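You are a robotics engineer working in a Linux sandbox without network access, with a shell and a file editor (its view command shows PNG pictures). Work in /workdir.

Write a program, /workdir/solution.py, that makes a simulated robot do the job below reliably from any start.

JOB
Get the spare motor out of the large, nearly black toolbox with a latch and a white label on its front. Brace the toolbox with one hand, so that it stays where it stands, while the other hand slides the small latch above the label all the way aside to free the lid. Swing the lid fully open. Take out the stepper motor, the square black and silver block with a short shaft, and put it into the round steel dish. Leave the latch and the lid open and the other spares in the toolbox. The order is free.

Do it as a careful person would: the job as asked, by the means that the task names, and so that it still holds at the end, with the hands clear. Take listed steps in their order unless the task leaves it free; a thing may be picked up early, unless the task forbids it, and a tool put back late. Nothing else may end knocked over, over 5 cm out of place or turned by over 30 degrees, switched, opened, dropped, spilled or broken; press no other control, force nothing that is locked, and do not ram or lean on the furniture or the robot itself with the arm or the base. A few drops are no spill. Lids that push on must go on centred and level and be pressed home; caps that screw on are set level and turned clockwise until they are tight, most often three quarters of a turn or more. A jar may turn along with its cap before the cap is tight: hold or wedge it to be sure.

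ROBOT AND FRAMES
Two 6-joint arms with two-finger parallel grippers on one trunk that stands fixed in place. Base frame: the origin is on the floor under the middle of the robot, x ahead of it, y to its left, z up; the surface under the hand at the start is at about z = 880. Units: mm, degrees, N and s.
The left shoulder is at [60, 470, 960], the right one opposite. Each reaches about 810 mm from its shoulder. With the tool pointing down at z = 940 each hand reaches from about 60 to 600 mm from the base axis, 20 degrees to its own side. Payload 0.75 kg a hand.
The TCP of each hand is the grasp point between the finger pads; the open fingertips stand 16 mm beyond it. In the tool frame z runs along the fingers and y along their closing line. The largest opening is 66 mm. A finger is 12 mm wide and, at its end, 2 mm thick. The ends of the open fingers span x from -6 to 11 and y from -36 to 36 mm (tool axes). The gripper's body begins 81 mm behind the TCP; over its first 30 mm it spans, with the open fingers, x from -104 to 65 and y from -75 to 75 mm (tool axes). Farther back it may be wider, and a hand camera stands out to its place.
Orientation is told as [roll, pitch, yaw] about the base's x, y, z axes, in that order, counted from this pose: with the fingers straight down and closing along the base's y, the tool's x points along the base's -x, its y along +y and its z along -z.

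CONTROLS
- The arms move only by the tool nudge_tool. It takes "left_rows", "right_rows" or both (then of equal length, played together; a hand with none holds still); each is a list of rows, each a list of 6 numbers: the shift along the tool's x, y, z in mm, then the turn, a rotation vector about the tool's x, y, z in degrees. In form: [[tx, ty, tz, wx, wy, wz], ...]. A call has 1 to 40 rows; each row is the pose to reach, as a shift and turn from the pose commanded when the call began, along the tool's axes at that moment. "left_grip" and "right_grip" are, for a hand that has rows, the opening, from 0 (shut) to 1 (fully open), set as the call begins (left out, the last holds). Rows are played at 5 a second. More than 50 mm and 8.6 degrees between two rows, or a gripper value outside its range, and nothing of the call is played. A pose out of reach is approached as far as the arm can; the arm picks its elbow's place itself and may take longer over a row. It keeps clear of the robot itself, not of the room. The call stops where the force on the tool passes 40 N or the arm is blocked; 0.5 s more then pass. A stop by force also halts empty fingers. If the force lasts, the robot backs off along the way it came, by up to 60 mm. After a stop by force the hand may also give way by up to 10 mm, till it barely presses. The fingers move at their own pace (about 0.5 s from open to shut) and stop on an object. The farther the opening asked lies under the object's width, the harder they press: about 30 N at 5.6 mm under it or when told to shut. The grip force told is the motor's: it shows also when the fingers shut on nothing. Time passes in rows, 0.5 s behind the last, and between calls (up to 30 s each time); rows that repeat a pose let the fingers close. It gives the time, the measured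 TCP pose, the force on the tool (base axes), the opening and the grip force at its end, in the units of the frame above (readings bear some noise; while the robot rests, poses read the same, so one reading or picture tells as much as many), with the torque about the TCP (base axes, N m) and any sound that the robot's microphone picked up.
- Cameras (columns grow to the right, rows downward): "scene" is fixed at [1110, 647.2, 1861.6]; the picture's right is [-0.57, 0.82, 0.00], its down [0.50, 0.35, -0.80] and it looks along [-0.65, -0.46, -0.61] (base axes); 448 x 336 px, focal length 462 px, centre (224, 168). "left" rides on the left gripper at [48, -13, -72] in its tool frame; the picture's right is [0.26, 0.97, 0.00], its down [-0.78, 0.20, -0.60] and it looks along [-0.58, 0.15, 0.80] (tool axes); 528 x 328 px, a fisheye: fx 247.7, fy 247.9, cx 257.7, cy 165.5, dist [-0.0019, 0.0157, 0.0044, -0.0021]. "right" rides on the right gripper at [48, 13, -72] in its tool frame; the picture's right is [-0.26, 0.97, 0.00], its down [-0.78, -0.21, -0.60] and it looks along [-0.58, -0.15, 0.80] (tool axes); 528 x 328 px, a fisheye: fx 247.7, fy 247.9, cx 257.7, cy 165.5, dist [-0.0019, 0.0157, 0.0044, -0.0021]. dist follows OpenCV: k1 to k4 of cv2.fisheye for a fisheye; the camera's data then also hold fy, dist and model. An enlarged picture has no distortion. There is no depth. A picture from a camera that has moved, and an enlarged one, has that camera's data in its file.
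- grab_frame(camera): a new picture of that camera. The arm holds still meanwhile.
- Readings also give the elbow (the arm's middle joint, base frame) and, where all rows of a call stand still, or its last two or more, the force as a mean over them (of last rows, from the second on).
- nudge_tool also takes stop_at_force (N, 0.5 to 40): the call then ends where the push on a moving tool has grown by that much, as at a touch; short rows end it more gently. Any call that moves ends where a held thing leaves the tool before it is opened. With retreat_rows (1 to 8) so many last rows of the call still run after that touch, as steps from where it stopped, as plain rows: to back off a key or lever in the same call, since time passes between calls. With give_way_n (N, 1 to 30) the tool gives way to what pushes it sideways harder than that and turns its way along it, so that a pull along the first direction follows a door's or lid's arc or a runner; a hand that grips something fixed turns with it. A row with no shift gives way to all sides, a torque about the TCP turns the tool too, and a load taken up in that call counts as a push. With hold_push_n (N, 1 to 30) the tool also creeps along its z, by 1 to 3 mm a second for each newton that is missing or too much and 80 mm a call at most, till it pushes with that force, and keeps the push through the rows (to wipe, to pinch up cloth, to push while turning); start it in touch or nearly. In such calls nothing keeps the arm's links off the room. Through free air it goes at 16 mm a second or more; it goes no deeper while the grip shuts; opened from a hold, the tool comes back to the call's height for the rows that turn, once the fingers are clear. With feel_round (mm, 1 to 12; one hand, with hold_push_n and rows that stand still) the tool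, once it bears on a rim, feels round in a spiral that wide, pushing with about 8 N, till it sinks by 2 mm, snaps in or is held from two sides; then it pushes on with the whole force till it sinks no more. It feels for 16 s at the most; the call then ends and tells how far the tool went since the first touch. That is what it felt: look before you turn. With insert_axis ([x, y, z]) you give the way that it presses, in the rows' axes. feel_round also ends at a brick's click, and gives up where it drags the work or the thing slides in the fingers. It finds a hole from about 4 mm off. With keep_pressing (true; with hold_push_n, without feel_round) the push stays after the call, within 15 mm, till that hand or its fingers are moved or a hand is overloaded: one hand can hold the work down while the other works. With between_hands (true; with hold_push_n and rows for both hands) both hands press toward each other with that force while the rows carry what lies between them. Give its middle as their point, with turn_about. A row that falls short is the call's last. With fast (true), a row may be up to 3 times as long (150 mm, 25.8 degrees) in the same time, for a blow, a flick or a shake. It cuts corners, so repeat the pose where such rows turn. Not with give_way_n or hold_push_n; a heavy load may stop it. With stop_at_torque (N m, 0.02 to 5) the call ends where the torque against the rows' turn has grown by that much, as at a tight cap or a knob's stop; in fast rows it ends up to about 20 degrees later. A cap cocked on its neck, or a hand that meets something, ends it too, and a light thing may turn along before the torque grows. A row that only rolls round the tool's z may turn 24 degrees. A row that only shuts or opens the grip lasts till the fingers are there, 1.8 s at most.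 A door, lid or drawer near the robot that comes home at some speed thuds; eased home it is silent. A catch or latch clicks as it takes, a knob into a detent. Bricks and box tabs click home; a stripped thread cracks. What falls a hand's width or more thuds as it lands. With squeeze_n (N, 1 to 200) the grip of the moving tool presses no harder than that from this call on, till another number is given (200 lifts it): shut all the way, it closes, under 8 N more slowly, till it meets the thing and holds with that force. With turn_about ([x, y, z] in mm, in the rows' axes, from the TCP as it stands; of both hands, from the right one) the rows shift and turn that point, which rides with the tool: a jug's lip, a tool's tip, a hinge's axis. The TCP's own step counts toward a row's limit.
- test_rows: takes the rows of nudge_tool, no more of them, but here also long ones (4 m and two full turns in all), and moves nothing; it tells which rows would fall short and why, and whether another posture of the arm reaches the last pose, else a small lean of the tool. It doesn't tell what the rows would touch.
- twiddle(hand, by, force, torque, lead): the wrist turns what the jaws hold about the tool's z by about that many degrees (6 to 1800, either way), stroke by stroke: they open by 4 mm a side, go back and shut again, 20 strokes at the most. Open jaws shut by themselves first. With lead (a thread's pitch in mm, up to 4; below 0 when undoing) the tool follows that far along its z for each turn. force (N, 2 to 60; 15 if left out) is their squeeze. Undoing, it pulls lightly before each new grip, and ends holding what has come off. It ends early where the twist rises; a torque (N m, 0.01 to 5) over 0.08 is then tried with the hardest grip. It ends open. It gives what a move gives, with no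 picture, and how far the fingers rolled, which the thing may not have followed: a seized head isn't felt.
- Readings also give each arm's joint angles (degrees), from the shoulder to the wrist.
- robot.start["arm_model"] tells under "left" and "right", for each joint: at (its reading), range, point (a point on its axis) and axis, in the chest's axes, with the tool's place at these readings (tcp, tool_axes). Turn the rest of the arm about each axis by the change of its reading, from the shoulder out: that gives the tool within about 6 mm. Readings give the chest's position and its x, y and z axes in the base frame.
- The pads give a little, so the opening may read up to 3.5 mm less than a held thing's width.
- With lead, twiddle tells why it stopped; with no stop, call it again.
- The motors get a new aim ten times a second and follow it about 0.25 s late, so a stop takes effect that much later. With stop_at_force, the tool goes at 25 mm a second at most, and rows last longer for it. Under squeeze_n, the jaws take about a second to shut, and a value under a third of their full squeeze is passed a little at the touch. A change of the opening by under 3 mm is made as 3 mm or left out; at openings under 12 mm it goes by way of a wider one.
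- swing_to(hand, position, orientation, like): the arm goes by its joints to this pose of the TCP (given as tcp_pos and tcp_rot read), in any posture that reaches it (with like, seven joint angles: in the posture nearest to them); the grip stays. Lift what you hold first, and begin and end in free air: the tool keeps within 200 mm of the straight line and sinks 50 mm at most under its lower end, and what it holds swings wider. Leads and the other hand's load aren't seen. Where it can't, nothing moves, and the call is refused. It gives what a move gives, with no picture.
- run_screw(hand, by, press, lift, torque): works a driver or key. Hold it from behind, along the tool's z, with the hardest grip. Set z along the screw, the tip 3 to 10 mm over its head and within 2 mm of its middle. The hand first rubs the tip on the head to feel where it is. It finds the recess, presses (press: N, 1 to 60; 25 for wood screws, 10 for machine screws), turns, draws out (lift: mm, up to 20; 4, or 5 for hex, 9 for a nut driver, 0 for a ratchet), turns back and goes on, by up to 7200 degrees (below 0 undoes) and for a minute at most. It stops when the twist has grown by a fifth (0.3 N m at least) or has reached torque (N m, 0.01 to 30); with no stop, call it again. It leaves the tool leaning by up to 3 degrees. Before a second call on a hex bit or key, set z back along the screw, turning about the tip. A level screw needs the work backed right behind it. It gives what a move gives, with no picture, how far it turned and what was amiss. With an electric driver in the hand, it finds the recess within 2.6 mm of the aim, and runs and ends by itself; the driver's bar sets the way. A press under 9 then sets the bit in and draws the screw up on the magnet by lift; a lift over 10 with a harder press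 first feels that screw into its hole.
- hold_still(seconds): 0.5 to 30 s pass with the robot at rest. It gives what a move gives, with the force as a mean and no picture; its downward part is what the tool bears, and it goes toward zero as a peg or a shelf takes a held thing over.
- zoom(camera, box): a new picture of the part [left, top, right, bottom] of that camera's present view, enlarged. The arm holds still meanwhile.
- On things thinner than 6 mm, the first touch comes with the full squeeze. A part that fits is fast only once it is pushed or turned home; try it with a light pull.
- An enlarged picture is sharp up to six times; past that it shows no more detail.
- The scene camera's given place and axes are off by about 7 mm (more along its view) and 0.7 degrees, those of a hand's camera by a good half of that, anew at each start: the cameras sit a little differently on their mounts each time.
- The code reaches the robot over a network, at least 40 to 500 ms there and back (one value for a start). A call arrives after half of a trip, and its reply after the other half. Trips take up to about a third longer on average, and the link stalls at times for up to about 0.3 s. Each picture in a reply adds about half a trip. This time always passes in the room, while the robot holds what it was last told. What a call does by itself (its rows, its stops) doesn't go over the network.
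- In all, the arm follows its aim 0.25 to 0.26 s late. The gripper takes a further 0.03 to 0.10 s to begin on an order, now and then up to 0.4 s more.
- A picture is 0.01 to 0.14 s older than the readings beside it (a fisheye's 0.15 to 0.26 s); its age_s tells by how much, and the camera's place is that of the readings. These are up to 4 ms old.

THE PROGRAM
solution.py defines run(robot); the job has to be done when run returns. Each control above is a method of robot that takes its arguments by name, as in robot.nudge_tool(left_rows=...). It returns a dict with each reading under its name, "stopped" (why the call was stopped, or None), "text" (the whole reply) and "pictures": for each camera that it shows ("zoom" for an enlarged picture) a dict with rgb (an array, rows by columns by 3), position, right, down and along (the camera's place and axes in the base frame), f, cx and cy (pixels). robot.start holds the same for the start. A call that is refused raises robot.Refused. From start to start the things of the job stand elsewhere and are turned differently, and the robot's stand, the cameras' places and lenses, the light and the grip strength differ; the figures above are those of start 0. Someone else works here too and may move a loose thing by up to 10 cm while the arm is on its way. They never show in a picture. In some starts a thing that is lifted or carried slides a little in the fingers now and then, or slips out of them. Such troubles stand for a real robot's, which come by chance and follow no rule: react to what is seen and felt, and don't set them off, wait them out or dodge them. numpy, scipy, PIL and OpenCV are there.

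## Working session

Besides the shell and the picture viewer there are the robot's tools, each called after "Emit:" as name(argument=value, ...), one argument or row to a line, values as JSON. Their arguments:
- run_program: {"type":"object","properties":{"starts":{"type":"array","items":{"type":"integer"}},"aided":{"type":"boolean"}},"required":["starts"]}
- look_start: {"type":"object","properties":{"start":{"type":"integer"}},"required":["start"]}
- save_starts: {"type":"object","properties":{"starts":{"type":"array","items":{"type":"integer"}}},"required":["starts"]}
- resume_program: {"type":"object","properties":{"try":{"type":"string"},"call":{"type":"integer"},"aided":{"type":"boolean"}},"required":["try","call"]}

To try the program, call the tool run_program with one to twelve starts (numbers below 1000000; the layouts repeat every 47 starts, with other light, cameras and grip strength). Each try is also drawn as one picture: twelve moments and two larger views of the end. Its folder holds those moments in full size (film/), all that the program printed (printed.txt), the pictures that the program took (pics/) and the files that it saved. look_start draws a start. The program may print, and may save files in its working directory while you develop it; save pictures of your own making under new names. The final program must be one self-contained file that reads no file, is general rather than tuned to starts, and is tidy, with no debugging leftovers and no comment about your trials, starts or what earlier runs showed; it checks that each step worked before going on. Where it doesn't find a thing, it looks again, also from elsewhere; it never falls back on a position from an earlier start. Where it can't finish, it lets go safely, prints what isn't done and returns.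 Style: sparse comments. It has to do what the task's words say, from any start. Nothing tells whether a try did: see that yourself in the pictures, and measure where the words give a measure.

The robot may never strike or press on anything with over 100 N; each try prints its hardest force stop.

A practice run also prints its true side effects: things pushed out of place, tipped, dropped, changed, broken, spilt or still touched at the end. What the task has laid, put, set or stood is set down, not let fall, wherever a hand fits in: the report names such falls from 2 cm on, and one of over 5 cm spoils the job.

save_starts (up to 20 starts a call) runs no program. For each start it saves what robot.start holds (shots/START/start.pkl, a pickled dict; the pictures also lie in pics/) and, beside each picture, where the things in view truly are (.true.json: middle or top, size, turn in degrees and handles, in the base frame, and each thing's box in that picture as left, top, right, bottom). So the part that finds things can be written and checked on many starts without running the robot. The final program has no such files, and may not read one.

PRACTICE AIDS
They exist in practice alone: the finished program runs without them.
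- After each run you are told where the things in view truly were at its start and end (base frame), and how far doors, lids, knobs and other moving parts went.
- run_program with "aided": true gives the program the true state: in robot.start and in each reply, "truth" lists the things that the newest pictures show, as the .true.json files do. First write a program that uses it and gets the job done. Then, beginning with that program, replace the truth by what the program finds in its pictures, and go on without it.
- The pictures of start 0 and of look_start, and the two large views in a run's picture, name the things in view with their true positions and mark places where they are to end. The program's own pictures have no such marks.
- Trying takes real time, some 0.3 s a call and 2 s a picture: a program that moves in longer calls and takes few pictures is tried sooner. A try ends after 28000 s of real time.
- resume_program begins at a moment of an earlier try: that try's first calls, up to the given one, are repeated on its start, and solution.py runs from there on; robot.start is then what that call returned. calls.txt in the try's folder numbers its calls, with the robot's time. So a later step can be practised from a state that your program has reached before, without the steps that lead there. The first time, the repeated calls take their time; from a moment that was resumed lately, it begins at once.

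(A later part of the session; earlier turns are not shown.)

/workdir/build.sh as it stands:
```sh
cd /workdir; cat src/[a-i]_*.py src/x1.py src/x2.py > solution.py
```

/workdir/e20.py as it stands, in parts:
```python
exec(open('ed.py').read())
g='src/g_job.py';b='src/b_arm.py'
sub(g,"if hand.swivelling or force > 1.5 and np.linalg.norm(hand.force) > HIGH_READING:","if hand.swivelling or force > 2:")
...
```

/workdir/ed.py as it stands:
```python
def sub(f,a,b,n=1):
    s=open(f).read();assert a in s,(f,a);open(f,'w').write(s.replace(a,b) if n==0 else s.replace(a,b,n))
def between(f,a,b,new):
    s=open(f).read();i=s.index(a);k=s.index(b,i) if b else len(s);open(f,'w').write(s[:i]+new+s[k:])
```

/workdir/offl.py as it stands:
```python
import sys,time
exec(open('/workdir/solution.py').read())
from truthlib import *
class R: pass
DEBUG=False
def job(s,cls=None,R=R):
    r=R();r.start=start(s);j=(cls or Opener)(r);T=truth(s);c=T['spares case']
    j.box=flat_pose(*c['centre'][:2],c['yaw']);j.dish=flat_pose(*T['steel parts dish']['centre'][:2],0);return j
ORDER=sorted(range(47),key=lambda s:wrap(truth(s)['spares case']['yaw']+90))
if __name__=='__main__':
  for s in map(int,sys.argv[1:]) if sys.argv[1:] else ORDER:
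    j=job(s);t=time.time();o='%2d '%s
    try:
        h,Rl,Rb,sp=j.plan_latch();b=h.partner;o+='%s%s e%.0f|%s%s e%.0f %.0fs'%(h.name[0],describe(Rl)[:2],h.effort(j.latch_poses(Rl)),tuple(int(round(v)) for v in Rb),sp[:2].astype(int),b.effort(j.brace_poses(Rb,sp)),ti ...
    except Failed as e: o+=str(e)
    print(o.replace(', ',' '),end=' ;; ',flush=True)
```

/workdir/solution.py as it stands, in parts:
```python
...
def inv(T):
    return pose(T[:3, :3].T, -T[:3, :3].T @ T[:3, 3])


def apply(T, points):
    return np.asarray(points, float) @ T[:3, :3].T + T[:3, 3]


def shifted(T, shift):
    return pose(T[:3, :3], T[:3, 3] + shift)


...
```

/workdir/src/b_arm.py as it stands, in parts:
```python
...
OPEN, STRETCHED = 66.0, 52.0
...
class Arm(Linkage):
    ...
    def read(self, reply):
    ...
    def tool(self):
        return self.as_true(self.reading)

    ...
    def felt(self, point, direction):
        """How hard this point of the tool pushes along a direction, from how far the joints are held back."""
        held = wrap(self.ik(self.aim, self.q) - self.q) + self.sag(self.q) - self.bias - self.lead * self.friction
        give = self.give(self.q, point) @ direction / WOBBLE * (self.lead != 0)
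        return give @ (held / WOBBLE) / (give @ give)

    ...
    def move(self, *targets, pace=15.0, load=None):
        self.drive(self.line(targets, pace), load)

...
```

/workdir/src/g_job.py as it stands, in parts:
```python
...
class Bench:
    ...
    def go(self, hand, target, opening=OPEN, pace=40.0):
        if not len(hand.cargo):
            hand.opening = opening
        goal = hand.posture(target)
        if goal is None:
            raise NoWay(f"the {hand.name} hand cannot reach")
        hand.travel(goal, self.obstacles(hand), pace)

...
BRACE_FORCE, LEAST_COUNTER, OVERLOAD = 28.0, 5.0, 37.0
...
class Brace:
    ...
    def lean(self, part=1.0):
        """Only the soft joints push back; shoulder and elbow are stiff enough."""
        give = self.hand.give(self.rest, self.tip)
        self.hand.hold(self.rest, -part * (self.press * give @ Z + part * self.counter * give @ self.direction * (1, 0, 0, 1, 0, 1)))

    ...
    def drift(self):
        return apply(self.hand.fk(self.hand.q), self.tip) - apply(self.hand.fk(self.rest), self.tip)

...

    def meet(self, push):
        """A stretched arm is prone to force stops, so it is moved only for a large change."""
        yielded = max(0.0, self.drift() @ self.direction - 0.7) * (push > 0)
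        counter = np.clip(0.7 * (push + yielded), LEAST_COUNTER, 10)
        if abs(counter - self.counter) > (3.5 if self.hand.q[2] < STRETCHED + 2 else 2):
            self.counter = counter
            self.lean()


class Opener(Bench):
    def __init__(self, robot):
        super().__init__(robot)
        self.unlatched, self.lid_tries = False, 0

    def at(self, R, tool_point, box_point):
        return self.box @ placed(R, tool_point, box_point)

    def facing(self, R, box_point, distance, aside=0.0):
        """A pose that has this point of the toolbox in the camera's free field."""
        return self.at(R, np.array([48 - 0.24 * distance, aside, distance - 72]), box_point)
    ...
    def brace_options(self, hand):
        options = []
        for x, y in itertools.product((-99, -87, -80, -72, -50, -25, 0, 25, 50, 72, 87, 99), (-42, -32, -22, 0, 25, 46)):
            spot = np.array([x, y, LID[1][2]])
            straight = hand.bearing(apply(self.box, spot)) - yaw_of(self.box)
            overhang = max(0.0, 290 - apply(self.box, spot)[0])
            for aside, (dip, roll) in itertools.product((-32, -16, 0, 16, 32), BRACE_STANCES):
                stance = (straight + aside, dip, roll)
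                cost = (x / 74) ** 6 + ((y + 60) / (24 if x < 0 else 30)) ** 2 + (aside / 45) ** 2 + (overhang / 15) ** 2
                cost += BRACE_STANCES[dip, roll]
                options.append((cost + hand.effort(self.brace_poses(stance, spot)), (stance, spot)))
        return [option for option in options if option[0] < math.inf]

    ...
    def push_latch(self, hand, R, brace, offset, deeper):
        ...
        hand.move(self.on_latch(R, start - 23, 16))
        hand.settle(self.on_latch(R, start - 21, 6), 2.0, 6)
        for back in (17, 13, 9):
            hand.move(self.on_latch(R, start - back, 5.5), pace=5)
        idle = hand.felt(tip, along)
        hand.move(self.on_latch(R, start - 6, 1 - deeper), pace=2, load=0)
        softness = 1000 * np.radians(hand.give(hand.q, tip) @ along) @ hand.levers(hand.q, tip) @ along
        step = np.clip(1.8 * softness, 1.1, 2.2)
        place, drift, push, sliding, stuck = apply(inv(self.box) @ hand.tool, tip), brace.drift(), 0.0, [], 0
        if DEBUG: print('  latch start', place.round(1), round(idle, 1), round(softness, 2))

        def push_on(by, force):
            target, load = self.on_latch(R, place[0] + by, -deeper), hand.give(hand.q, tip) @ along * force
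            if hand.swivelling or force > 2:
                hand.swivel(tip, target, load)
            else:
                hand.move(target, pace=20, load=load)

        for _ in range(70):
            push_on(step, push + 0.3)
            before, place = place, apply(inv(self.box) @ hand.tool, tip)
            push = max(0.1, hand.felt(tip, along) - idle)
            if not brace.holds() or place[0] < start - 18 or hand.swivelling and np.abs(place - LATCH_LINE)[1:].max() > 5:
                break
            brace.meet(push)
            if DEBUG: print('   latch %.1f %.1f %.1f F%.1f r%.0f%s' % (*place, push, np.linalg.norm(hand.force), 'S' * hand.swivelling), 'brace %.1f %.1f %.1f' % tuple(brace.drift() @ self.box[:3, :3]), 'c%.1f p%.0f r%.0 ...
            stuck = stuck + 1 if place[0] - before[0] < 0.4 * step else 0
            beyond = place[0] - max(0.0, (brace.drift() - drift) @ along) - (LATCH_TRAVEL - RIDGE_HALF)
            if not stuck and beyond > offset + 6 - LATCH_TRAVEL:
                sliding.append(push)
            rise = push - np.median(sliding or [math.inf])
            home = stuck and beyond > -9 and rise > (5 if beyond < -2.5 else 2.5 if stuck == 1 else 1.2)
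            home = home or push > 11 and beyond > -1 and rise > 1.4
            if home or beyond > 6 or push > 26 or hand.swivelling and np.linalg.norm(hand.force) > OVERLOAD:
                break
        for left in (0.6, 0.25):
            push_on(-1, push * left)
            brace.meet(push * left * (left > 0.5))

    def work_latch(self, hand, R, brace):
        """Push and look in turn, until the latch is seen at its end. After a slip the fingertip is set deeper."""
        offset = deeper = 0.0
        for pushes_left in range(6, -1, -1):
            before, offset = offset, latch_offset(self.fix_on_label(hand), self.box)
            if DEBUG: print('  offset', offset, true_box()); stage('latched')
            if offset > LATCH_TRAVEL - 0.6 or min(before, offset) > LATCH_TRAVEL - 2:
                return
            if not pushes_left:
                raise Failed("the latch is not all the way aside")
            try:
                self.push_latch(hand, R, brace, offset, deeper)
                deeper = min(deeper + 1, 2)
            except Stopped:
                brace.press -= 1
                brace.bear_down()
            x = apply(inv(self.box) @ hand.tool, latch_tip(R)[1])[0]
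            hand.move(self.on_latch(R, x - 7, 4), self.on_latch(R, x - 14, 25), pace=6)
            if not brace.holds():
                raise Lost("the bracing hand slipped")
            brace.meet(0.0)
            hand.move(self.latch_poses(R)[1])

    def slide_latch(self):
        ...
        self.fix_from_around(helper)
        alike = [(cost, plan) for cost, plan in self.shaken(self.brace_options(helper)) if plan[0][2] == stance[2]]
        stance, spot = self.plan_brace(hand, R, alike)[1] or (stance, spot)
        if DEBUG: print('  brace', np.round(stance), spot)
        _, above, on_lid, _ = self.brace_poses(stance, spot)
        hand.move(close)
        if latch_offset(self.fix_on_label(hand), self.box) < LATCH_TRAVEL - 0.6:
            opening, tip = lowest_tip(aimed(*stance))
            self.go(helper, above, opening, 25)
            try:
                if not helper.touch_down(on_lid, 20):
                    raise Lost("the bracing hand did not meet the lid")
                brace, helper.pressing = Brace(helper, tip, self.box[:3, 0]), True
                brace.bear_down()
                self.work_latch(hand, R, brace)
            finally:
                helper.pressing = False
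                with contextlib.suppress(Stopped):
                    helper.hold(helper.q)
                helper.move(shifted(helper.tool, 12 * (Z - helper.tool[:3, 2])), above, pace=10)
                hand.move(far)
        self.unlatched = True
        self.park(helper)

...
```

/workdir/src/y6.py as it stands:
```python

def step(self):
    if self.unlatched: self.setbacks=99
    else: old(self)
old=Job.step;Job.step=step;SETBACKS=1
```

View /workdir/v/a.png

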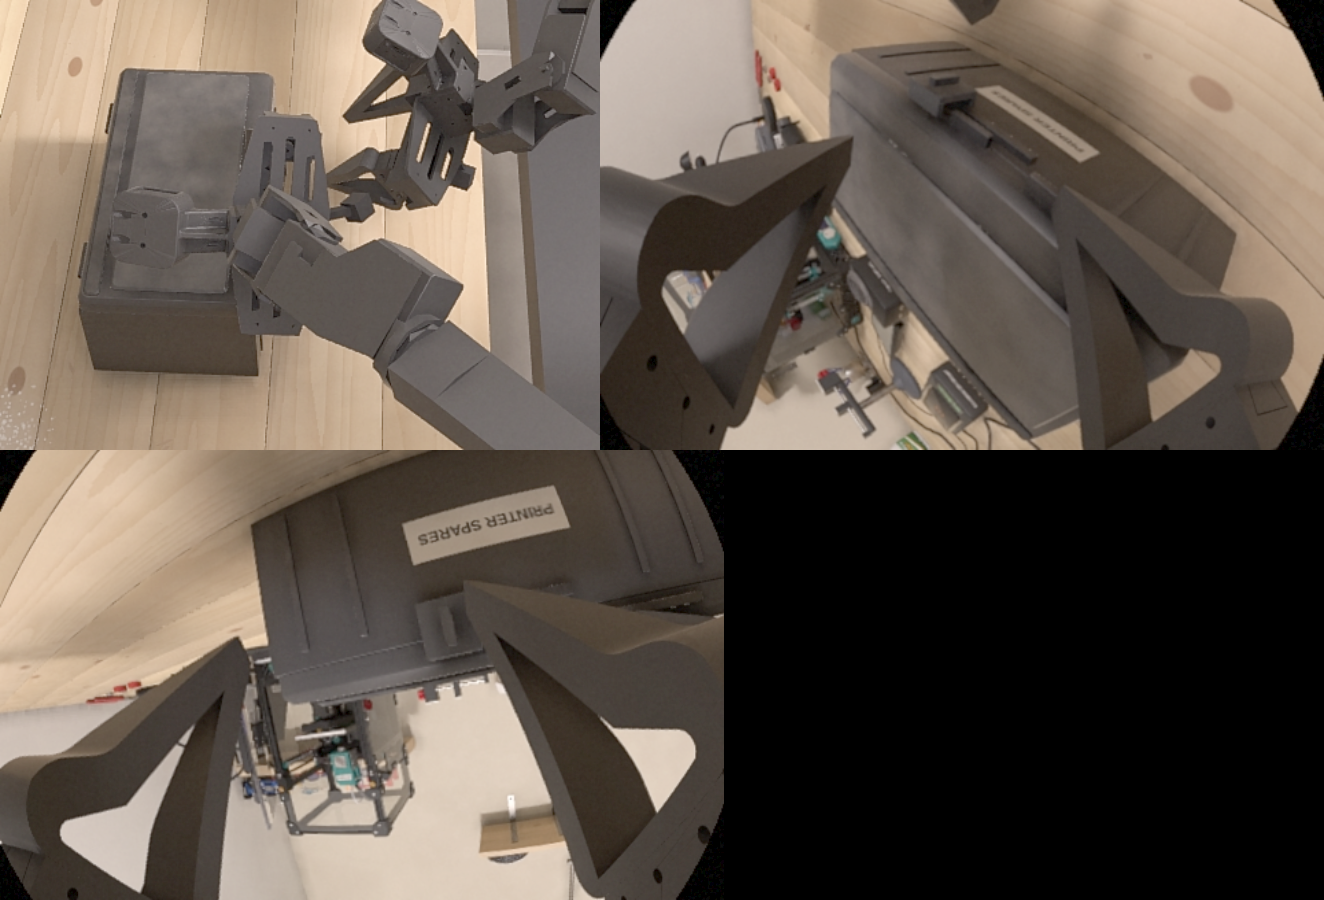

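```bash
cd /workdir && cat > e21.py <<'E'
exec(open('ed.py').read())
g='src/g_job.py';b='src/b_arm.py'
sub(g,"(-42, -32, -22, 0, 25, 46)","(-36, -30, -22, 0, 25, 46)")
sub(g,"""        place, drift, push, sliding, stuck = apply(inv(self.box) @ hand.tool, tip), brace.drift(), 0.0, [], 0
""","""        place, drift = apply(inv(self.box) @ hand.tool, tip), brace.drift()
        advance, push, sliding, stuck = 0.0, 0.0, [], 0
""")
sub(g,"            push_on(step, push + 0.3)\n","            push_on(np.clip(2 * step - advance, 0.3, step), push + 0.3)\n")
sub(g,"            push = max(0.1, hand.felt(tip, along) - idle)\n","            advance, push = place[0] - before[0], max(0.1, hand.felt(tip, along) - idle)\n")
sub(g,"if place[0] - before[0] < 0.4 * step else 0","if advance < 0.4 * step else 0")
sub(g,"push > 11 and beyond > -1 and rise > 1.4","push > 11 and (beyond > -1 and rise > 1.4 or beyond > 2.5)")
s=open(g).read();i=s.index('    def meet(');j=s.index('\n\nclass Opener')
open(g,'w').write(s[:i]+'''    def meet(self, push):
        """Push back and press harder as the push grows. A stretched arm is prone to force stops, and is moved less."""
        stretched = self.hand.q[2] < STRETCHED + 3
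        yielded = max(0.0, self.drift() @ self.direction - 0.7) * (push > 0)
        counter = np.clip(0.7 * (push + yielded), LEAST_COUNTER, 10)
        if abs(counter - self.counter) > (3.5 if stretched else 2):
            if counter > self.counter and not stretched:
                self.press += np.clip(31 - np.linalg.norm(self.hand.force), 0, 4)
            self.counter = counter
            self.lean()
'''+s[j:])
sub(g,"                brace.press -= 1\n","                brace.press = min(brace.press - 1, BRACE_FORCE)\n")
sub(g,"""            self.go(helper, above, opening, 25)
            try:
""","""            self.go(helper, above, opening, 25)
            aside = np.zeros(3)
            try:
""")
sub(g,"""                self.work_latch(hand, R, brace)
            finally:
""","""                self.work_latch(hand, R, brace)
            except Lost:
                aside = -18 * self.box[:3, 1]  # a finger beside the lid would catch its lip on the way up
                raise
            finally:
""")
sub(g,"""                helper.move(shifted(helper.tool, 12 * (Z - helper.tool[:3, 2])), above, pace=10)
""","""                clear = shifted(helper.tool, aside + 2 * Z)
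                helper.move(clear, shifted(clear, 12 * (Z - clear[:3, 2])), shifted(above, aside), pace=10)
""")
E
python3 e21.py && sh build.sh && python3 offl.py > o1.txt; python3 - <<'E'
import re
f=lambda n:[re.sub(r' \d+s','',x).strip().replace('-42]','-36]').replace('-32]','-30]') for x in open('/workdir/'+n).read().split(';;')]
for a,b in zip(f('o2.txt'),f('o1.txt')):
    if a!=b: print(a,' -> ',b)
E
cat src/y6.py >> solution.py
```

```text
21 l(78 37) e0|(-123 45 90)[-72 -36] e0  ->  21 l(71 37) e0|(-114 58 0)[ 50 -30] e0
27 l(71 37) e0|(199 45 -90)[ 50 -30] e0  ->  27 l(71 37) e0|(199 45 90)[ 50 -30] e0
40 l(57 31) e0|(190 66 0)[ 50 -30] e0  ->  40 l(57 31) e0|(206 66 0)[ 50 -30] e0
24 l(85 44) e0|(214 36 90)[ 50 -22] e0  ->  24 l(78 44) e1|(215 36 90)[ 50 -30] e0
19 l(85 25) e0|(206 66 0)[  0 -30] e0  ->  19 l(85 25) e0|(205 66 0)[  0 -30] e0
10 l(71 25) e0|(173 45 90)[ 50 -30] e0  ->  10 l(71 25) e0|(172 45 90)[ 50 -30] e0
30 r(78 37) e0|(0 32 -90)[-72 -36] e0  ->  30 r(85 37) e0|(16 36 -90)[-50 -30] e0
8 r(78 37) e0|(10 36 -90)[-72 -36] e0  ->  8 l(71 31) e0|(170 45 90)[ 50 -30] e0
9 r(85 31) e0|(24 36 -90)[-72 -36] e0  ->  9 r(85 31) e0|(25 36 -90)[-72 -36] e0
23 r(78 37) e0|(4 32 -90)[-72 -36] e0  ->  23 l(64 31) e0|(166 45 90)[ 50 -30] e0
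12 r(85 37) e0|(11 45 -90)[-72 -36] e0  ->  12 r(85 37) e0|(-5 66 0)[-50 -36] e0
36 r(78 37) e0|(1 36 -90)[-72 -36] e0  ->  36 r(78 37) e0|(2 36 -90)[-72 -36] e0
0 r(78 37) e0|(2 36 -90)[-72 -36] e0  ->  0 r(85 31) e0|(2 36 -90)[  0 -22] e0
4 r(78 37) e0|(-7 45 -90)[-72 -36] e0  ->  4 r(85 37) e0|(-7 66 0)[-50 -36] e0
35 r(78 31) e0|(-3 66 0)[-72 -36] e0  ->  35 r(85 37) e0|(-3 66 0)[-50 -36] e0
14 r(78 37) e0|(-3 36 -90)[-72 -36] e0  ->  14 r(78 37) e0|(-2 36 -90)[-72 -36] e0
11 r(71 37) e0|(-15 32 -90)[-72 -36] e0  ->  11 r(71 37) e0|(1 36 -90)[-72 -36] e1
13 r(71 37) e0|(-12 36 -90)[-72 -36] e1  ->  13 r(71 37) e0|(-11 36 -90)[-72 -36] e1
44 r(71 44) e0|(-6 32 -90)[-72 -36] e1  ->  44 r(64 37) e0|(-6 32 -90)[-72 -36] e1
18 r(64 37) e0|(-9 28 -90)[-72 -36] e0  ->  18 r(64 37) e0|(-8 28 -90)[-72 -36] e0
29 r(71 37) e0|(-19 36 -90)[-72 -36] e0  ->  29 r(71 37) e0|(-17 36 -90)[  0 -22] e0
33 r(57 31) e0|(-21 28 -90)[-80 -36] e0  ->  33 r(57 31) e0|(-21 28 -90)[-72 -36] e0
37 r(71 37) e0|(-5 45 -90)[-72 -36] e0  ->  37 r(71 31) e0|(-20 66 0)[-72 -36] e0
3 r(85 44) e1|(5 28 -90)[-72 -36] e1  ->  3 r(85 44) e1|(6 28 -90)[-72 -36] e1
31 r(85 44) e0|(-9 28 90)[-72 -36] e0  ->  31 r(85 44) e0|(-8 32 90)[-72 -36] e0
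25 r(78 37) e0|(-54 36 -90)[-50 -30] e0  ->  25 r(78 31) e0|(-71 36 -90)[-50 -36] e0
2 r(78 37) e0|(-70 36 90)[ 50 -30] e0  ->  2 r(78 37) e0|(-70 36 -90)[ 50 -30] e0
```

Emit:
run_program(
  starts=[478,509,502,491,470,500,493,499,507,189],
  aided=true,
)

```text
start 478: the program ran to its end; ended at 91 s after 67 calls; force stops 0; side effects: none; picture: runs/058_start478/film.png
truly, at the start (base frame, mm): spares case middle [461.0, -37.0, 924.0], turned -92.0 degrees; spares case latch middle [391.0, -35.0, 965.0], slid to 0.0 (shut 0.0, open 26.0); spares case lid middle [464.0, -37.0, 977.0], turned to -0.0 degrees (shut 0.0, open 96.0); steel parts dish middle [517.0, 283.0, 901.0], turned -165.0 degrees; glass wash jar middle [540.0, 470.0, 925.0], turned -90.0 degrees; wire brush middle [540.0, 690.0, 900.0], turned -87.0 degrees; empty spool middle [655.0, 535.0, 903.0], turned -82.0 degrees
truly, at the end (base frame, mm): spares case middle [462.0, -37.0, 924.0], turned -92.0 degrees; spares case latch middle [391.0, -61.0, 965.0], slid to 26.0 (shut 0.0, open 26.0); spares case lid middle [465.0, -37.0, 977.0], turned to -0.0 degrees (shut 0.0, open 96.0); steel parts dish middle [517.0, 283.0, 901.0], turned -165.0 degrees; glass wash jar middle [540.0, 470.0, 925.0], turned -90.0 degrees; wire brush middle [540.0, 690.0, 900.0], turned -87.0 degrees; empty spool middle [655.0, 535.0, 903.0], turned -82.0 degrees
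truly, parts that move: spares case latch slides from 0 (shut) to 26 (open) mm: 0 at the start, 0 to 26 on the way, 26 at the end; spares case lid turns from 0 (shut) to 96 (open) degrees: -0 at the start, -0 to -0 on the way, -0 at the end
Not done: the lid is not fully open; the motor is not in the dish

start 509: the program ran to its end; ended at 113 s after 69 calls; force stops 1, the hardest at 40 N; side effects: none; picture: runs/058_start509/film.png
truly, at the start (base frame, mm): spares case middle [423.0, 47.0, 924.0], turned 180.0 degrees; spares case latch middle [424.0, 118.0, 965.0], slid to 0.0 (shut 0.0, open 26.0); spares case lid middle [424.0, 44.0, 977.0], turned to -0.0 degrees (shut 0.0, open 96.0); steel parts dish middle [332.0, 311.0, 901.0], turned -142.0 degrees; frame corner middle [551.0, 350.0, 889.0], turned -90.0 degrees
truly, at the end (base frame, mm): spares case middle [419.0, 48.0, 924.0], turned -178.0 degrees; spares case latch middle [391.0, 118.0, 965.0], slid to 26.0 (shut 0.0, open 26.0); spares case lid middle [420.0, 45.0, 977.0], turned to -0.0 degrees (shut 0.0, open 96.0); steel parts dish middle [332.0, 311.0, 901.0], turned -142.0 degrees; frame corner middle [551.0, 350.0, 889.0], turned -90.0 degrees
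truly, parts that move: spares case latch slides from 0 (shut) to 26 (open) mm: 0 at the start, 0 to 26 on the way, 26 at the end; spares case lid turns from 0 (shut) to 96 (open) degrees: -0 at the start, -0 to -0 on the way, -0 at the end; frame corner screw turns from 0 (shut) to 1440 (open) degrees: -0 at the start, -0 to -0 on the way, -0 at the end; filament dryer dial turns from 0 (shut) to 180 (open) degrees: 0 at the start, 0 to 0 on the way, 0 at the end
Not done: the lid is not fully open; the motor is not in the dish

start 502: the program ran to its end; ended at 92 s after 72 calls; force stops 1, the hardest at 40 N; side effects: none; picture: runs/058_start502/film.png
truly, at the start (base frame, mm): spares case middle [492.0, -154.0, 924.0], turned -28.0 degrees; spares case latch middle [459.0, -217.0, 965.0], slid to 0.0 (shut 0.0, open 26.0); spares case lid middle [493.0, -152.0, 977.0], turned to -0.0 degrees (shut 0.0, open 96.0); steel parts dish middle [361.0, 178.0, 901.0], turned 15.0 degrees; glass wash jar middle [540.0, 570.0, 925.0], turned -90.0 degrees; frame corner screw middle [520.0, 325.0, 902.0], turned to -0.0 degrees (shut 0.0, open 1440.0); frame corner middle [551.0, 303.0, 889.0], turned -90.0 degrees
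truly, at the end (base frame, mm): spares case middle [490.0, -149.0, 924.0], turned -26.0 degrees; spares case latch middle [482.0, -224.0, 965.0], slid to 26.0 (shut 0.0, open 26.0); spares case lid middle [491.0, -146.0, 977.0], turned to -0.0 degrees (shut 0.0, open 96.0); steel parts dish middle [361.0, 178.0, 901.0], turned 15.0 degrees; glass wash jar middle [540.0, 570.0, 925.0], turned -90.0 degrees; frame corner middle [551.0, 303.0, 889.0], turned -90.0 degrees; wire brush middle [540.0, 790.0, 900.0], turned -87.0 degrees
truly, parts that move: spares case latch slides from 0 (shut) to 26 (open) mm: 0 at the start, 0 to 26 on the way, 26 at the end; spares case lid turns from 0 (shut) to 96 (open) degrees: -0 at the start, -0 to -0 on the way, -0 at the end; frame corner screw turns from 0 (shut) to 1440 (open) degrees: -0 at the start, -0 to -0 on the way, -0 at the end; printer door turns from 0 (shut) to 100 (open) degrees: 57.1 at the start, 57.1 to 57.1 on the way, 57.1 at the end; printer menu dial turns from 0 (shut) to 240 (open) degrees: 0 at the start, 0 to 0 on the way, 0 at the end; side camera turns from -40 (shut) to 40 (open) degrees: -0 at the start, -0 to -0 on the way, -0 at the end
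Not done: the lid is not fully open; the motor is not in the dish

start 491: the program ran to its end; ended at 94 s after 64 calls; force stops 0; side effects: none; picture: runs/058_start491/film.png
truly, at the start (base frame, mm): spares case middle [419.0, -8.0, 924.0], turned 172.0 degrees; spares case latch middle [429.0, 62.0, 965.0], slid to 0.0 (shut 0.0, open 26.0); spares case lid middle [418.0, -11.0, 977.0], turned to -0.0 degrees (shut 0.0, open 96.0); steel parts dish middle [303.0, 271.0, 901.0], turned -139.0 degrees; glass wash jar middle [540.0, 570.0, 925.0], turned -90.0 degrees; frame corner middle [551.0, 257.0, 889.0], turned -90.0 degrees
truly, at the end (base frame, mm): spares case middle [418.0, -9.0, 924.0], turned 172.0 degrees; spares case latch middle [402.0, 65.0, 965.0], slid to 26.0 (shut 0.0, open 26.0); spares case lid middle [418.0, -12.0, 977.0], turned to -0.0 degrees (shut 0.0, open 96.0); steel parts dish middle [303.0, 271.0, 901.0], turned -139.0 degrees; glass wash jar middle [540.0, 570.0, 925.0], turned -90.0 degrees; frame corner middle [551.0, 257.0, 889.0], turned -90.0 degrees
truly, parts that move: spares case latch slides from 0 (shut) to 26 (open) mm: 0 at the start, 0 to 26 on the way, 26 at the end; spares case lid turns from 0 (shut) to 96 (open) degrees: -0 at the start, -0 to -0 on the way, -0 at the end; frame corner screw turns from 0 (shut) to 1440 (open) degrees: 0 at the start, 0 to 0 on the way, 0 at the end; filament dryer dial turns from 0 (shut) to 180 (open) degrees: 0 at the start, 0 to 0 on the way, 0 at the end
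Not done: the lid is not fully open; the motor is not in the dish

start 470: the program ran to its end; ended at 79 s after 62 calls; force stops 0; side effects: none; picture: runs/058_start470/film.png
truly, at the start (base frame, mm): spares case middle [454.0, -78.0, 924.0], turned -74.0 degrees; spares case latch middle [386.0, -98.0, 965.0], slid to 0.0 (shut 0.0, open 26.0); spares case lid middle [456.0, -77.0, 977.0], turned to -0.0 degrees (shut 0.0, open 96.0); steel parts dish middle [320.0, 214.0, 901.0], turned -56.0 degrees; glass wash jar middle [540.0, 520.0, 925.0], turned -90.0 degrees; frame corner middle [551.0, 289.0, 889.0], turned -90.0 degrees; wire brush middle [540.0, 740.0, 900.0], turned -87.0 degrees
truly, at the end (base frame, mm): spares case middle [454.0, -80.0, 924.0], turned -73.0 degrees; spares case latch middle [394.0, -126.0, 965.0], slid to 26.0 (shut 0.0, open 26.0); spares case lid middle [456.0, -79.0, 977.0], turned to -0.0 degrees (shut 0.0, open 96.0); steel parts dish middle [320.0, 214.0, 901.0], turned -56.0 degrees; glass wash jar middle [540.0, 520.0, 925.0], turned -90.0 degrees; frame corner middle [551.0, 289.0, 889.0], turned -90.0 degrees; wire brush middle [540.0, 740.0, 900.0], turned -87.0 degrees
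truly, parts that move: spares case latch slides from 0 (shut) to 26 (open) mm: 0 at the start, 0 to 26 on the way, 26 at the end; spares case lid turns from 0 (shut) to 96 (open) degrees: -0 at the start, -0 to -0 on the way, -0 at the end; frame corner screw turns from 0 (shut) to 1440 (open) degrees: -0 at the start, -0 to -0 on the way, -0 at the end; printer door turns from 0 (shut) to 100 (open) degrees: 57.1 at the start, 57.1 to 57.1 on the way, 57.1 at the end; left belt tension knob turns from 0 (shut) to 180 (open) degrees: 180 at the start, 180 to 180 on the way, 180 at the end
Not done: the lid is not fully open; the motor is not in the dish

start 500: the program ran to its end; ended at 106 s after 77 calls; force stops 0; side effects: none; picture: runs/058_start500/film.png
truly, at the start (base frame, mm): spares case middle [369.0, -143.0, 924.0], turned -95.0 degrees; spares case latch middle [299.0, -137.0, 965.0], slid to 0.0 (shut 0.0, open 26.0); spares case lid middle [372.0, -143.0, 977.0], turned to -0.0 degrees (shut 0.0, open 96.0); steel parts dish middle [434.0, 95.0, 901.0], turned 31.0 degrees; glass wash jar middle [590.0, 520.0, 925.0], turned -90.0 degrees
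truly, at the end (base frame, mm): spares case middle [370.0, -143.0, 924.0], turned -95.0 degrees; spares case latch middle [297.0, -164.0, 965.0], slid to 26.0 (shut 0.0, open 26.0); spares case lid middle [372.0, -143.0, 977.0], turned to -0.0 degrees (shut 0.0, open 96.0); steel parts dish middle [434.0, 95.0, 901.0], turned 31.0 degrees; glass wash jar middle [590.0, 520.0, 925.0], turned -90.0 degrees
truly, parts that move: spares case latch slides from 0 (shut) to 26 (open) mm: 0 at the start, 0 to 26 on the way, 26 at the end; spares case lid turns from 0 (shut) to 96 (open) degrees: -0 at the start, -0 to -0 on the way, -0 at the end; frame corner screw turns from 0 (shut) to 1440 (open) degrees: 0 at the start, 0 to 0 on the way, 0 at the end
Not done: the lid is not fully open; the motor is not in the dish

start 493: the program ran to its end; ended at 104 s after 67 calls; force stops 0; side effects: none; picture: runs/058_start493/film.png
truly, at the start (base frame, mm): spares case middle [442.0, -97.0, 924.0], turned -91.0 degrees; spares case latch middle [371.0, -96.0, 965.0], slid to 0.0 (shut 0.0, open 26.0); spares case lid middle [445.0, -97.0, 977.0], turned to -0.0 degrees (shut 0.0, open 96.0); steel parts dish middle [416.0, 231.0, 901.0], turned 72.0 degrees; glass wash jar middle [540.0, 470.0, 925.0], turned -90.0 degrees; wire brush middle [540.0, 690.0, 900.0], turned -87.0 degrees; frame corner middle [615.0, 300.0, 889.0], turned -90.0 degrees; empty spool middle [655.0, 535.0, 903.0], turned -82.0 degrees
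truly, at the end (base frame, mm): spares case middle [443.0, -98.0, 924.0], turned -90.0 degrees; spares case latch middle [372.0, -123.0, 965.0], slid to 26.0 (shut 0.0, open 26.0); spares case lid middle [445.0, -97.0, 977.0], turned to -0.0 degrees (shut 0.0, open 96.0); steel parts dish middle [416.0, 231.0, 901.0], turned 72.0 degrees; glass wash jar middle [540.0, 470.0, 925.0], turned -90.0 degrees; wire brush middle [540.0, 690.0, 900.0], turned -87.0 degrees; frame corner middle [615.0, 300.0, 889.0], turned -90.0 degrees; empty spool middle [655.0, 535.0, 903.0], turned -82.0 degrees
truly, parts that move: spares case latch slides from 0 (shut) to 26 (open) mm: 0 at the start, 0 to 26 on the way, 26 at the end; spares case lid turns from 0 (shut) to 96 (open) degrees: -0 at the start, -0 to -0 on the way, -0 at the end
Not done: the lid is not fully open; the motor is not in the dish

start 499: the program ran to its end; ended at 90 s after 71 calls; force stops 0; side effects: none; picture: runs/058_start499/film.png
truly, at the start (base frame, mm): spares case middle [433.0, -102.0, 924.0], turned -58.0 degrees; spares case latch middle [373.0, -140.0, 965.0], slid to 0.0 (shut 0.0, open 26.0); spares case lid middle [435.0, -101.0, 977.0], turned to -0.0 degrees (shut 0.0, open 96.0); steel parts dish middle [372.0, 242.0, 901.0], turned 93.0 degrees; frame corner middle [466.0, 400.0, 889.0], turned -90.0 degrees; glass wash jar middle [540.0, 570.0, 925.0], turned -90.0 degrees
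truly, at the end (base frame, mm): spares case middle [435.0, -102.0, 924.0], turned -57.0 degrees; spares case latch middle [390.0, -163.0, 965.0], slid to 26.0 (shut 0.0, open 26.0); spares case lid middle [437.0, -101.0, 977.0], turned to -0.0 degrees (shut 0.0, open 96.0); steel parts dish middle [372.0, 242.0, 901.0], turned 93.0 degrees; frame corner middle [466.0, 400.0, 889.0], turned -90.0 degrees; glass wash jar middle [540.0, 570.0, 925.0], turned -90.0 degrees
truly, parts that move: spares case latch slides from 0 (shut) to 26 (open) mm: 0 at the start, 0 to 26 on the way, 26 at the end; spares case lid turns from 0 (shut) to 96 (open) degrees: -0 at the start, -0 to -0 on the way, -0 at the end; frame corner screw turns from 0 (shut) to 1440 (open) degrees: 0 at the start, 0 to 0 on the way, 0 at the end; printer door turns from 0 (shut) to 100 (open) degrees: 57.1 at the start, 57.1 to 57.1 on the way, 57.1 at the end
Not done: the lid is not fully open; the motor is not in the dish

start 507: the program ran to its end; ended at 93 s after 64 calls; force stops 1, the hardest at 40 N; side effects: none; picture: runs/058_start507/film.png
truly, at the start (base frame, mm): spares case middle [445.0, -52.0, 924.0], turned -53.0 degrees; spares case latch middle [389.0, -95.0, 965.0], slid to 0.0 (shut 0.0, open 26.0); spares case lid middle [447.0, -51.0, 977.0], turned to -0.0 degrees (shut 0.0, open 96.0); steel parts dish middle [427.0, 349.0, 901.0], turned -13.0 degrees; glass wash jar middle [540.0, 520.0, 925.0], turned -90.0 degrees; wire brush middle [540.0, 740.0, 900.0], turned -87.0 degrees
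truly, at the end (base frame, mm): spares case middle [448.0, -50.0, 924.0], turned -52.0 degrees; spares case latch middle [408.0, -114.0, 965.0], slid to 26.0 (shut 0.0, open 26.0); spares case lid middle [450.0, -48.0, 977.0], turned to -0.0 degrees (shut 0.0, open 96.0); steel parts dish middle [427.0, 349.0, 901.0], turned -13.0 degrees; glass wash jar middle [540.0, 520.0, 925.0], turned -90.0 degrees; wire brush middle [540.0, 740.0, 900.0], turned -87.0 degrees
truly, parts that move: spares case latch slides from 0 (shut) to 26 (open) mm: 0 at the start, 0 to 26 on the way, 26 at the end; spares case lid turns from 0 (shut) to 96 (open) degrees: -0 at the start, -0 to -0 on the way, -0 at the end; frame corner screw turns from 0 (shut) to 1440 (open) degrees: -0 at the start, -0 to -0 on the way, -0 at the end; printer door turns from 0 (shut) to 100 (open) degrees: 57.1 at the start, 57.1 to 57.1 on the way, 57.1 at the end
Not done: the lid is not fully open; the motor is not in the dish

start 189: the program ran to its end; ended at 105 s after 83 calls; force stops 0; side effects: none; picture: runs/058_start189/film.png
truly, at the start (base frame, mm): spares case middle [512.0, -112.0, 924.0], turned 0.0 degrees; spares case latch middle [512.0, -183.0, 965.0], slid to 0.0 (shut 0.0, open 26.0); spares case lid middle [512.0, -110.0, 977.0], turned to -0.0 degrees (shut 0.0, open 96.0); steel parts dish middle [473.0, 213.0, 901.0], turned -2.0 degrees; glass wash jar middle [540.0, 470.0, 925.0], turned -90.0 degrees; wire brush middle [540.0, 690.0, 900.0], turned -87.0 degrees; frame corner middle [607.0, 300.0, 889.0], turned -90.0 degrees; empty spool middle [655.0, 535.0, 903.0], turned -82.0 degrees
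truly, at the end (base frame, mm): spares case middle [514.0, -109.0, 924.0], turned 3.0 degrees; spares case latch middle [543.0, -179.0, 965.0], slid to 25.6 (shut 0.0, open 26.0); spares case lid middle [514.0, -107.0, 977.0], turned to -0.0 degrees (shut 0.0, open 96.0); steel parts dish middle [473.0, 213.0, 901.0], turned -2.0 degrees; glass wash jar middle [540.0, 470.0, 925.0], turned -90.0 degrees; wire brush middle [540.0, 690.0, 900.0], turned -87.0 degrees; frame corner middle [607.0, 300.0, 889.0], turned -90.0 degrees; empty spool middle [655.0, 535.0, 903.0], turned -82.0 degrees
truly, parts that move: spares case latch slides from 0 (shut) to 26 (open) mm: 0 at the start, 0 to 25.6 on the way, 25.6 at the end; spares case lid turns from 0 (shut) to 96 (open) degrees: -0 at the start, -0 to -0 on the way, -0 at the end; frame corner screw turns from 0 (shut) to 1440 (open) degrees: 0 at the start, 0 to 0 on the way, 0 at the end; printer door turns from 0 (shut) to 100 (open) degrees: 57.1 at the start, 57.1 to 57.1 on the way, 57.1 at the end; printer menu dial turns from 0 (shut) to 240 (open) degrees: 0 at the start, 0 to 0 on the way, 0 at the end; printer start key slides from 0 (shut) to 2 (open) mm: -0 at the start, -0 to -0 on the way, -0 at the end; side camera turns from -40 (shut) to 40 (open) degrees: -0 at the start, -0 to -0 on the way, -0 at the end
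Not done: the lid is not fully open; the motor is not in the dish
```

```bash
cd /workdir; python3 lt.py 058
```

```text
# 058_start189 latch right (64, 31, 0) brace [-61.  32. -90.] [-72 -30 105]
    bear(28 49 [ 0.4 7.4 20.9] [-1. 1.4 -1.5]) [0.5 T 0 -1 0 L0.0] {n27 S21 F21 r23 b39} [26.0 T 2 3 3 L25.6]
# 058_start470 latch right (85, 31, 0) brace [  4.  36. -90.] [  0 -22 105]
    bear(28 55 [ 11.1 -17.5 30.4] [-0.1 0.8 -1.9]) [0.0 T 1 -0 0 L0.0] {n17 S15 F15 r17 b40} [26.0 T 2 -1 1 L26.0]
# 058_start478 latch right (85, 37, 0) brace [ 24.  45. -90.] [-72 -36 105]
    bear(28 87 [-5. -0.1 20.5] [-0.7 1.4 -1.3]) [0.0 T -0 1 0 L0.0] {n19 S17 F14 r20 b27} [25.75 T -0 1 0 L26.0]
# 058_start491 latch left (71, 37, 0) brace [-114.   58.    0.] [ 50 -30 105]
    bear(28 71 [-5.7 0.8 21.4] [ 0.3 -0.4 0.1]) [0.0 T 1 0 0 L0.0] {n18 S17 F20 r24 b33} [25.75 T 1 1 0 L26.0]
# 058_start493 latch right (78, 37, 0) brace [  5.  36. -90.] [-72 -36 105]
    bear(28 68 [-0.6 -5.3 26.1] [ 0.2 0.9 -1.3]) [-0.25 T 1 1 0 L0.0] {n18 S17 F15 r19 b29} [26.0 T 1 1 1 L26.0]
# 058_start499 latch right (71, 37, 0) brace [-17.  36. -90.] [  0 -22 105]
    bear(28 80 [-1. -0.9 25.5] [ 0.1 0.9 -1.2]) [0.0 T 1 -1 0 L0.0] {n21 S20 F19 r17 b30} [26.25 T 1 2 1 L26.0]
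# 058_start500 latch right (85, 37, 0) brace [ 16.  36. -90.] [-50 -30 105]
    bear(28 74 [-0.7 -2.8 25.9] [ 2.2 2.9 -2.3]) [-0.25 T 0 0 0 L0.0] {n21 S20 F18 r23 b30} [26.25 T -0 1 0 L26.0]
# 058_start502 latch right (85, 37, 0) brace [-17.  28.  90.] [-72 -36 105]
    bear(28 48 [-1.4 15.8 23.6] [-0.6 0.7 -1. ]) [0.0 T 0 0 0 L0.0] STOP-left bear(27 49 [ 12.3 -16.8 22.2] [-0.9 1. -0.8]) {n19 S15 F16 r20 b31} [25.75 T -1 3 2 L26.0]
# 058_start507 latch right (71, 31, 0) brace [-6. 66.  0.] [-72 -36 105]
    STOP-left bear(26 69 [ 1.5 -3.8 17.3] [0.1 0.7 0.2]) [0.25 T 1 0 0 L0.0] {n20 S18 F10 r18 b20} [26.25 T 0 4 1 L26.0]
# 058_start509 latch left (71, 37, 0) brace [-119.   58.    0.] [ 50 -30 105]
    STOP-right bear(26 54 [-1.5 4. 15.1] [ 0.1 0.1 -0.2]) [0.0 T 0 -1 -1 L-0.0] {n19 S18 F19 r23 b34} [26.0 T 4 -1 2 L26.0]
```

```bash
cd /workdir && cp -r src src_bak13 && cat final.sh && sh final.sh && wc -l solution.py && cp solution.py final_v2.py && python3 -m pyflakes solution.py; grep -n "DEBUG\|print(" solution.py
```

```text
cd /workdir; cat src/[a-i]_*.py | grep -v '^ *if DEBUG' > solution.py
python3 -m py_compile solution.py && ! grep -n 'DEBUG\|truth\|pickle\| open(' solution.py; wc -l solution.py; md5sum solution.py
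2133 solution.py
d4b4bec68bc0a7a47a2664dbe6090af3  solution.py
2133 solution.py
2117:                print("Setback:", trouble)
2129:        print("Not done: " + "; ".join(self.undone()) if self.undone() else "Done: the toolbox is open and the motor is in the dish.")
python3.13: No module named pyflakes
```

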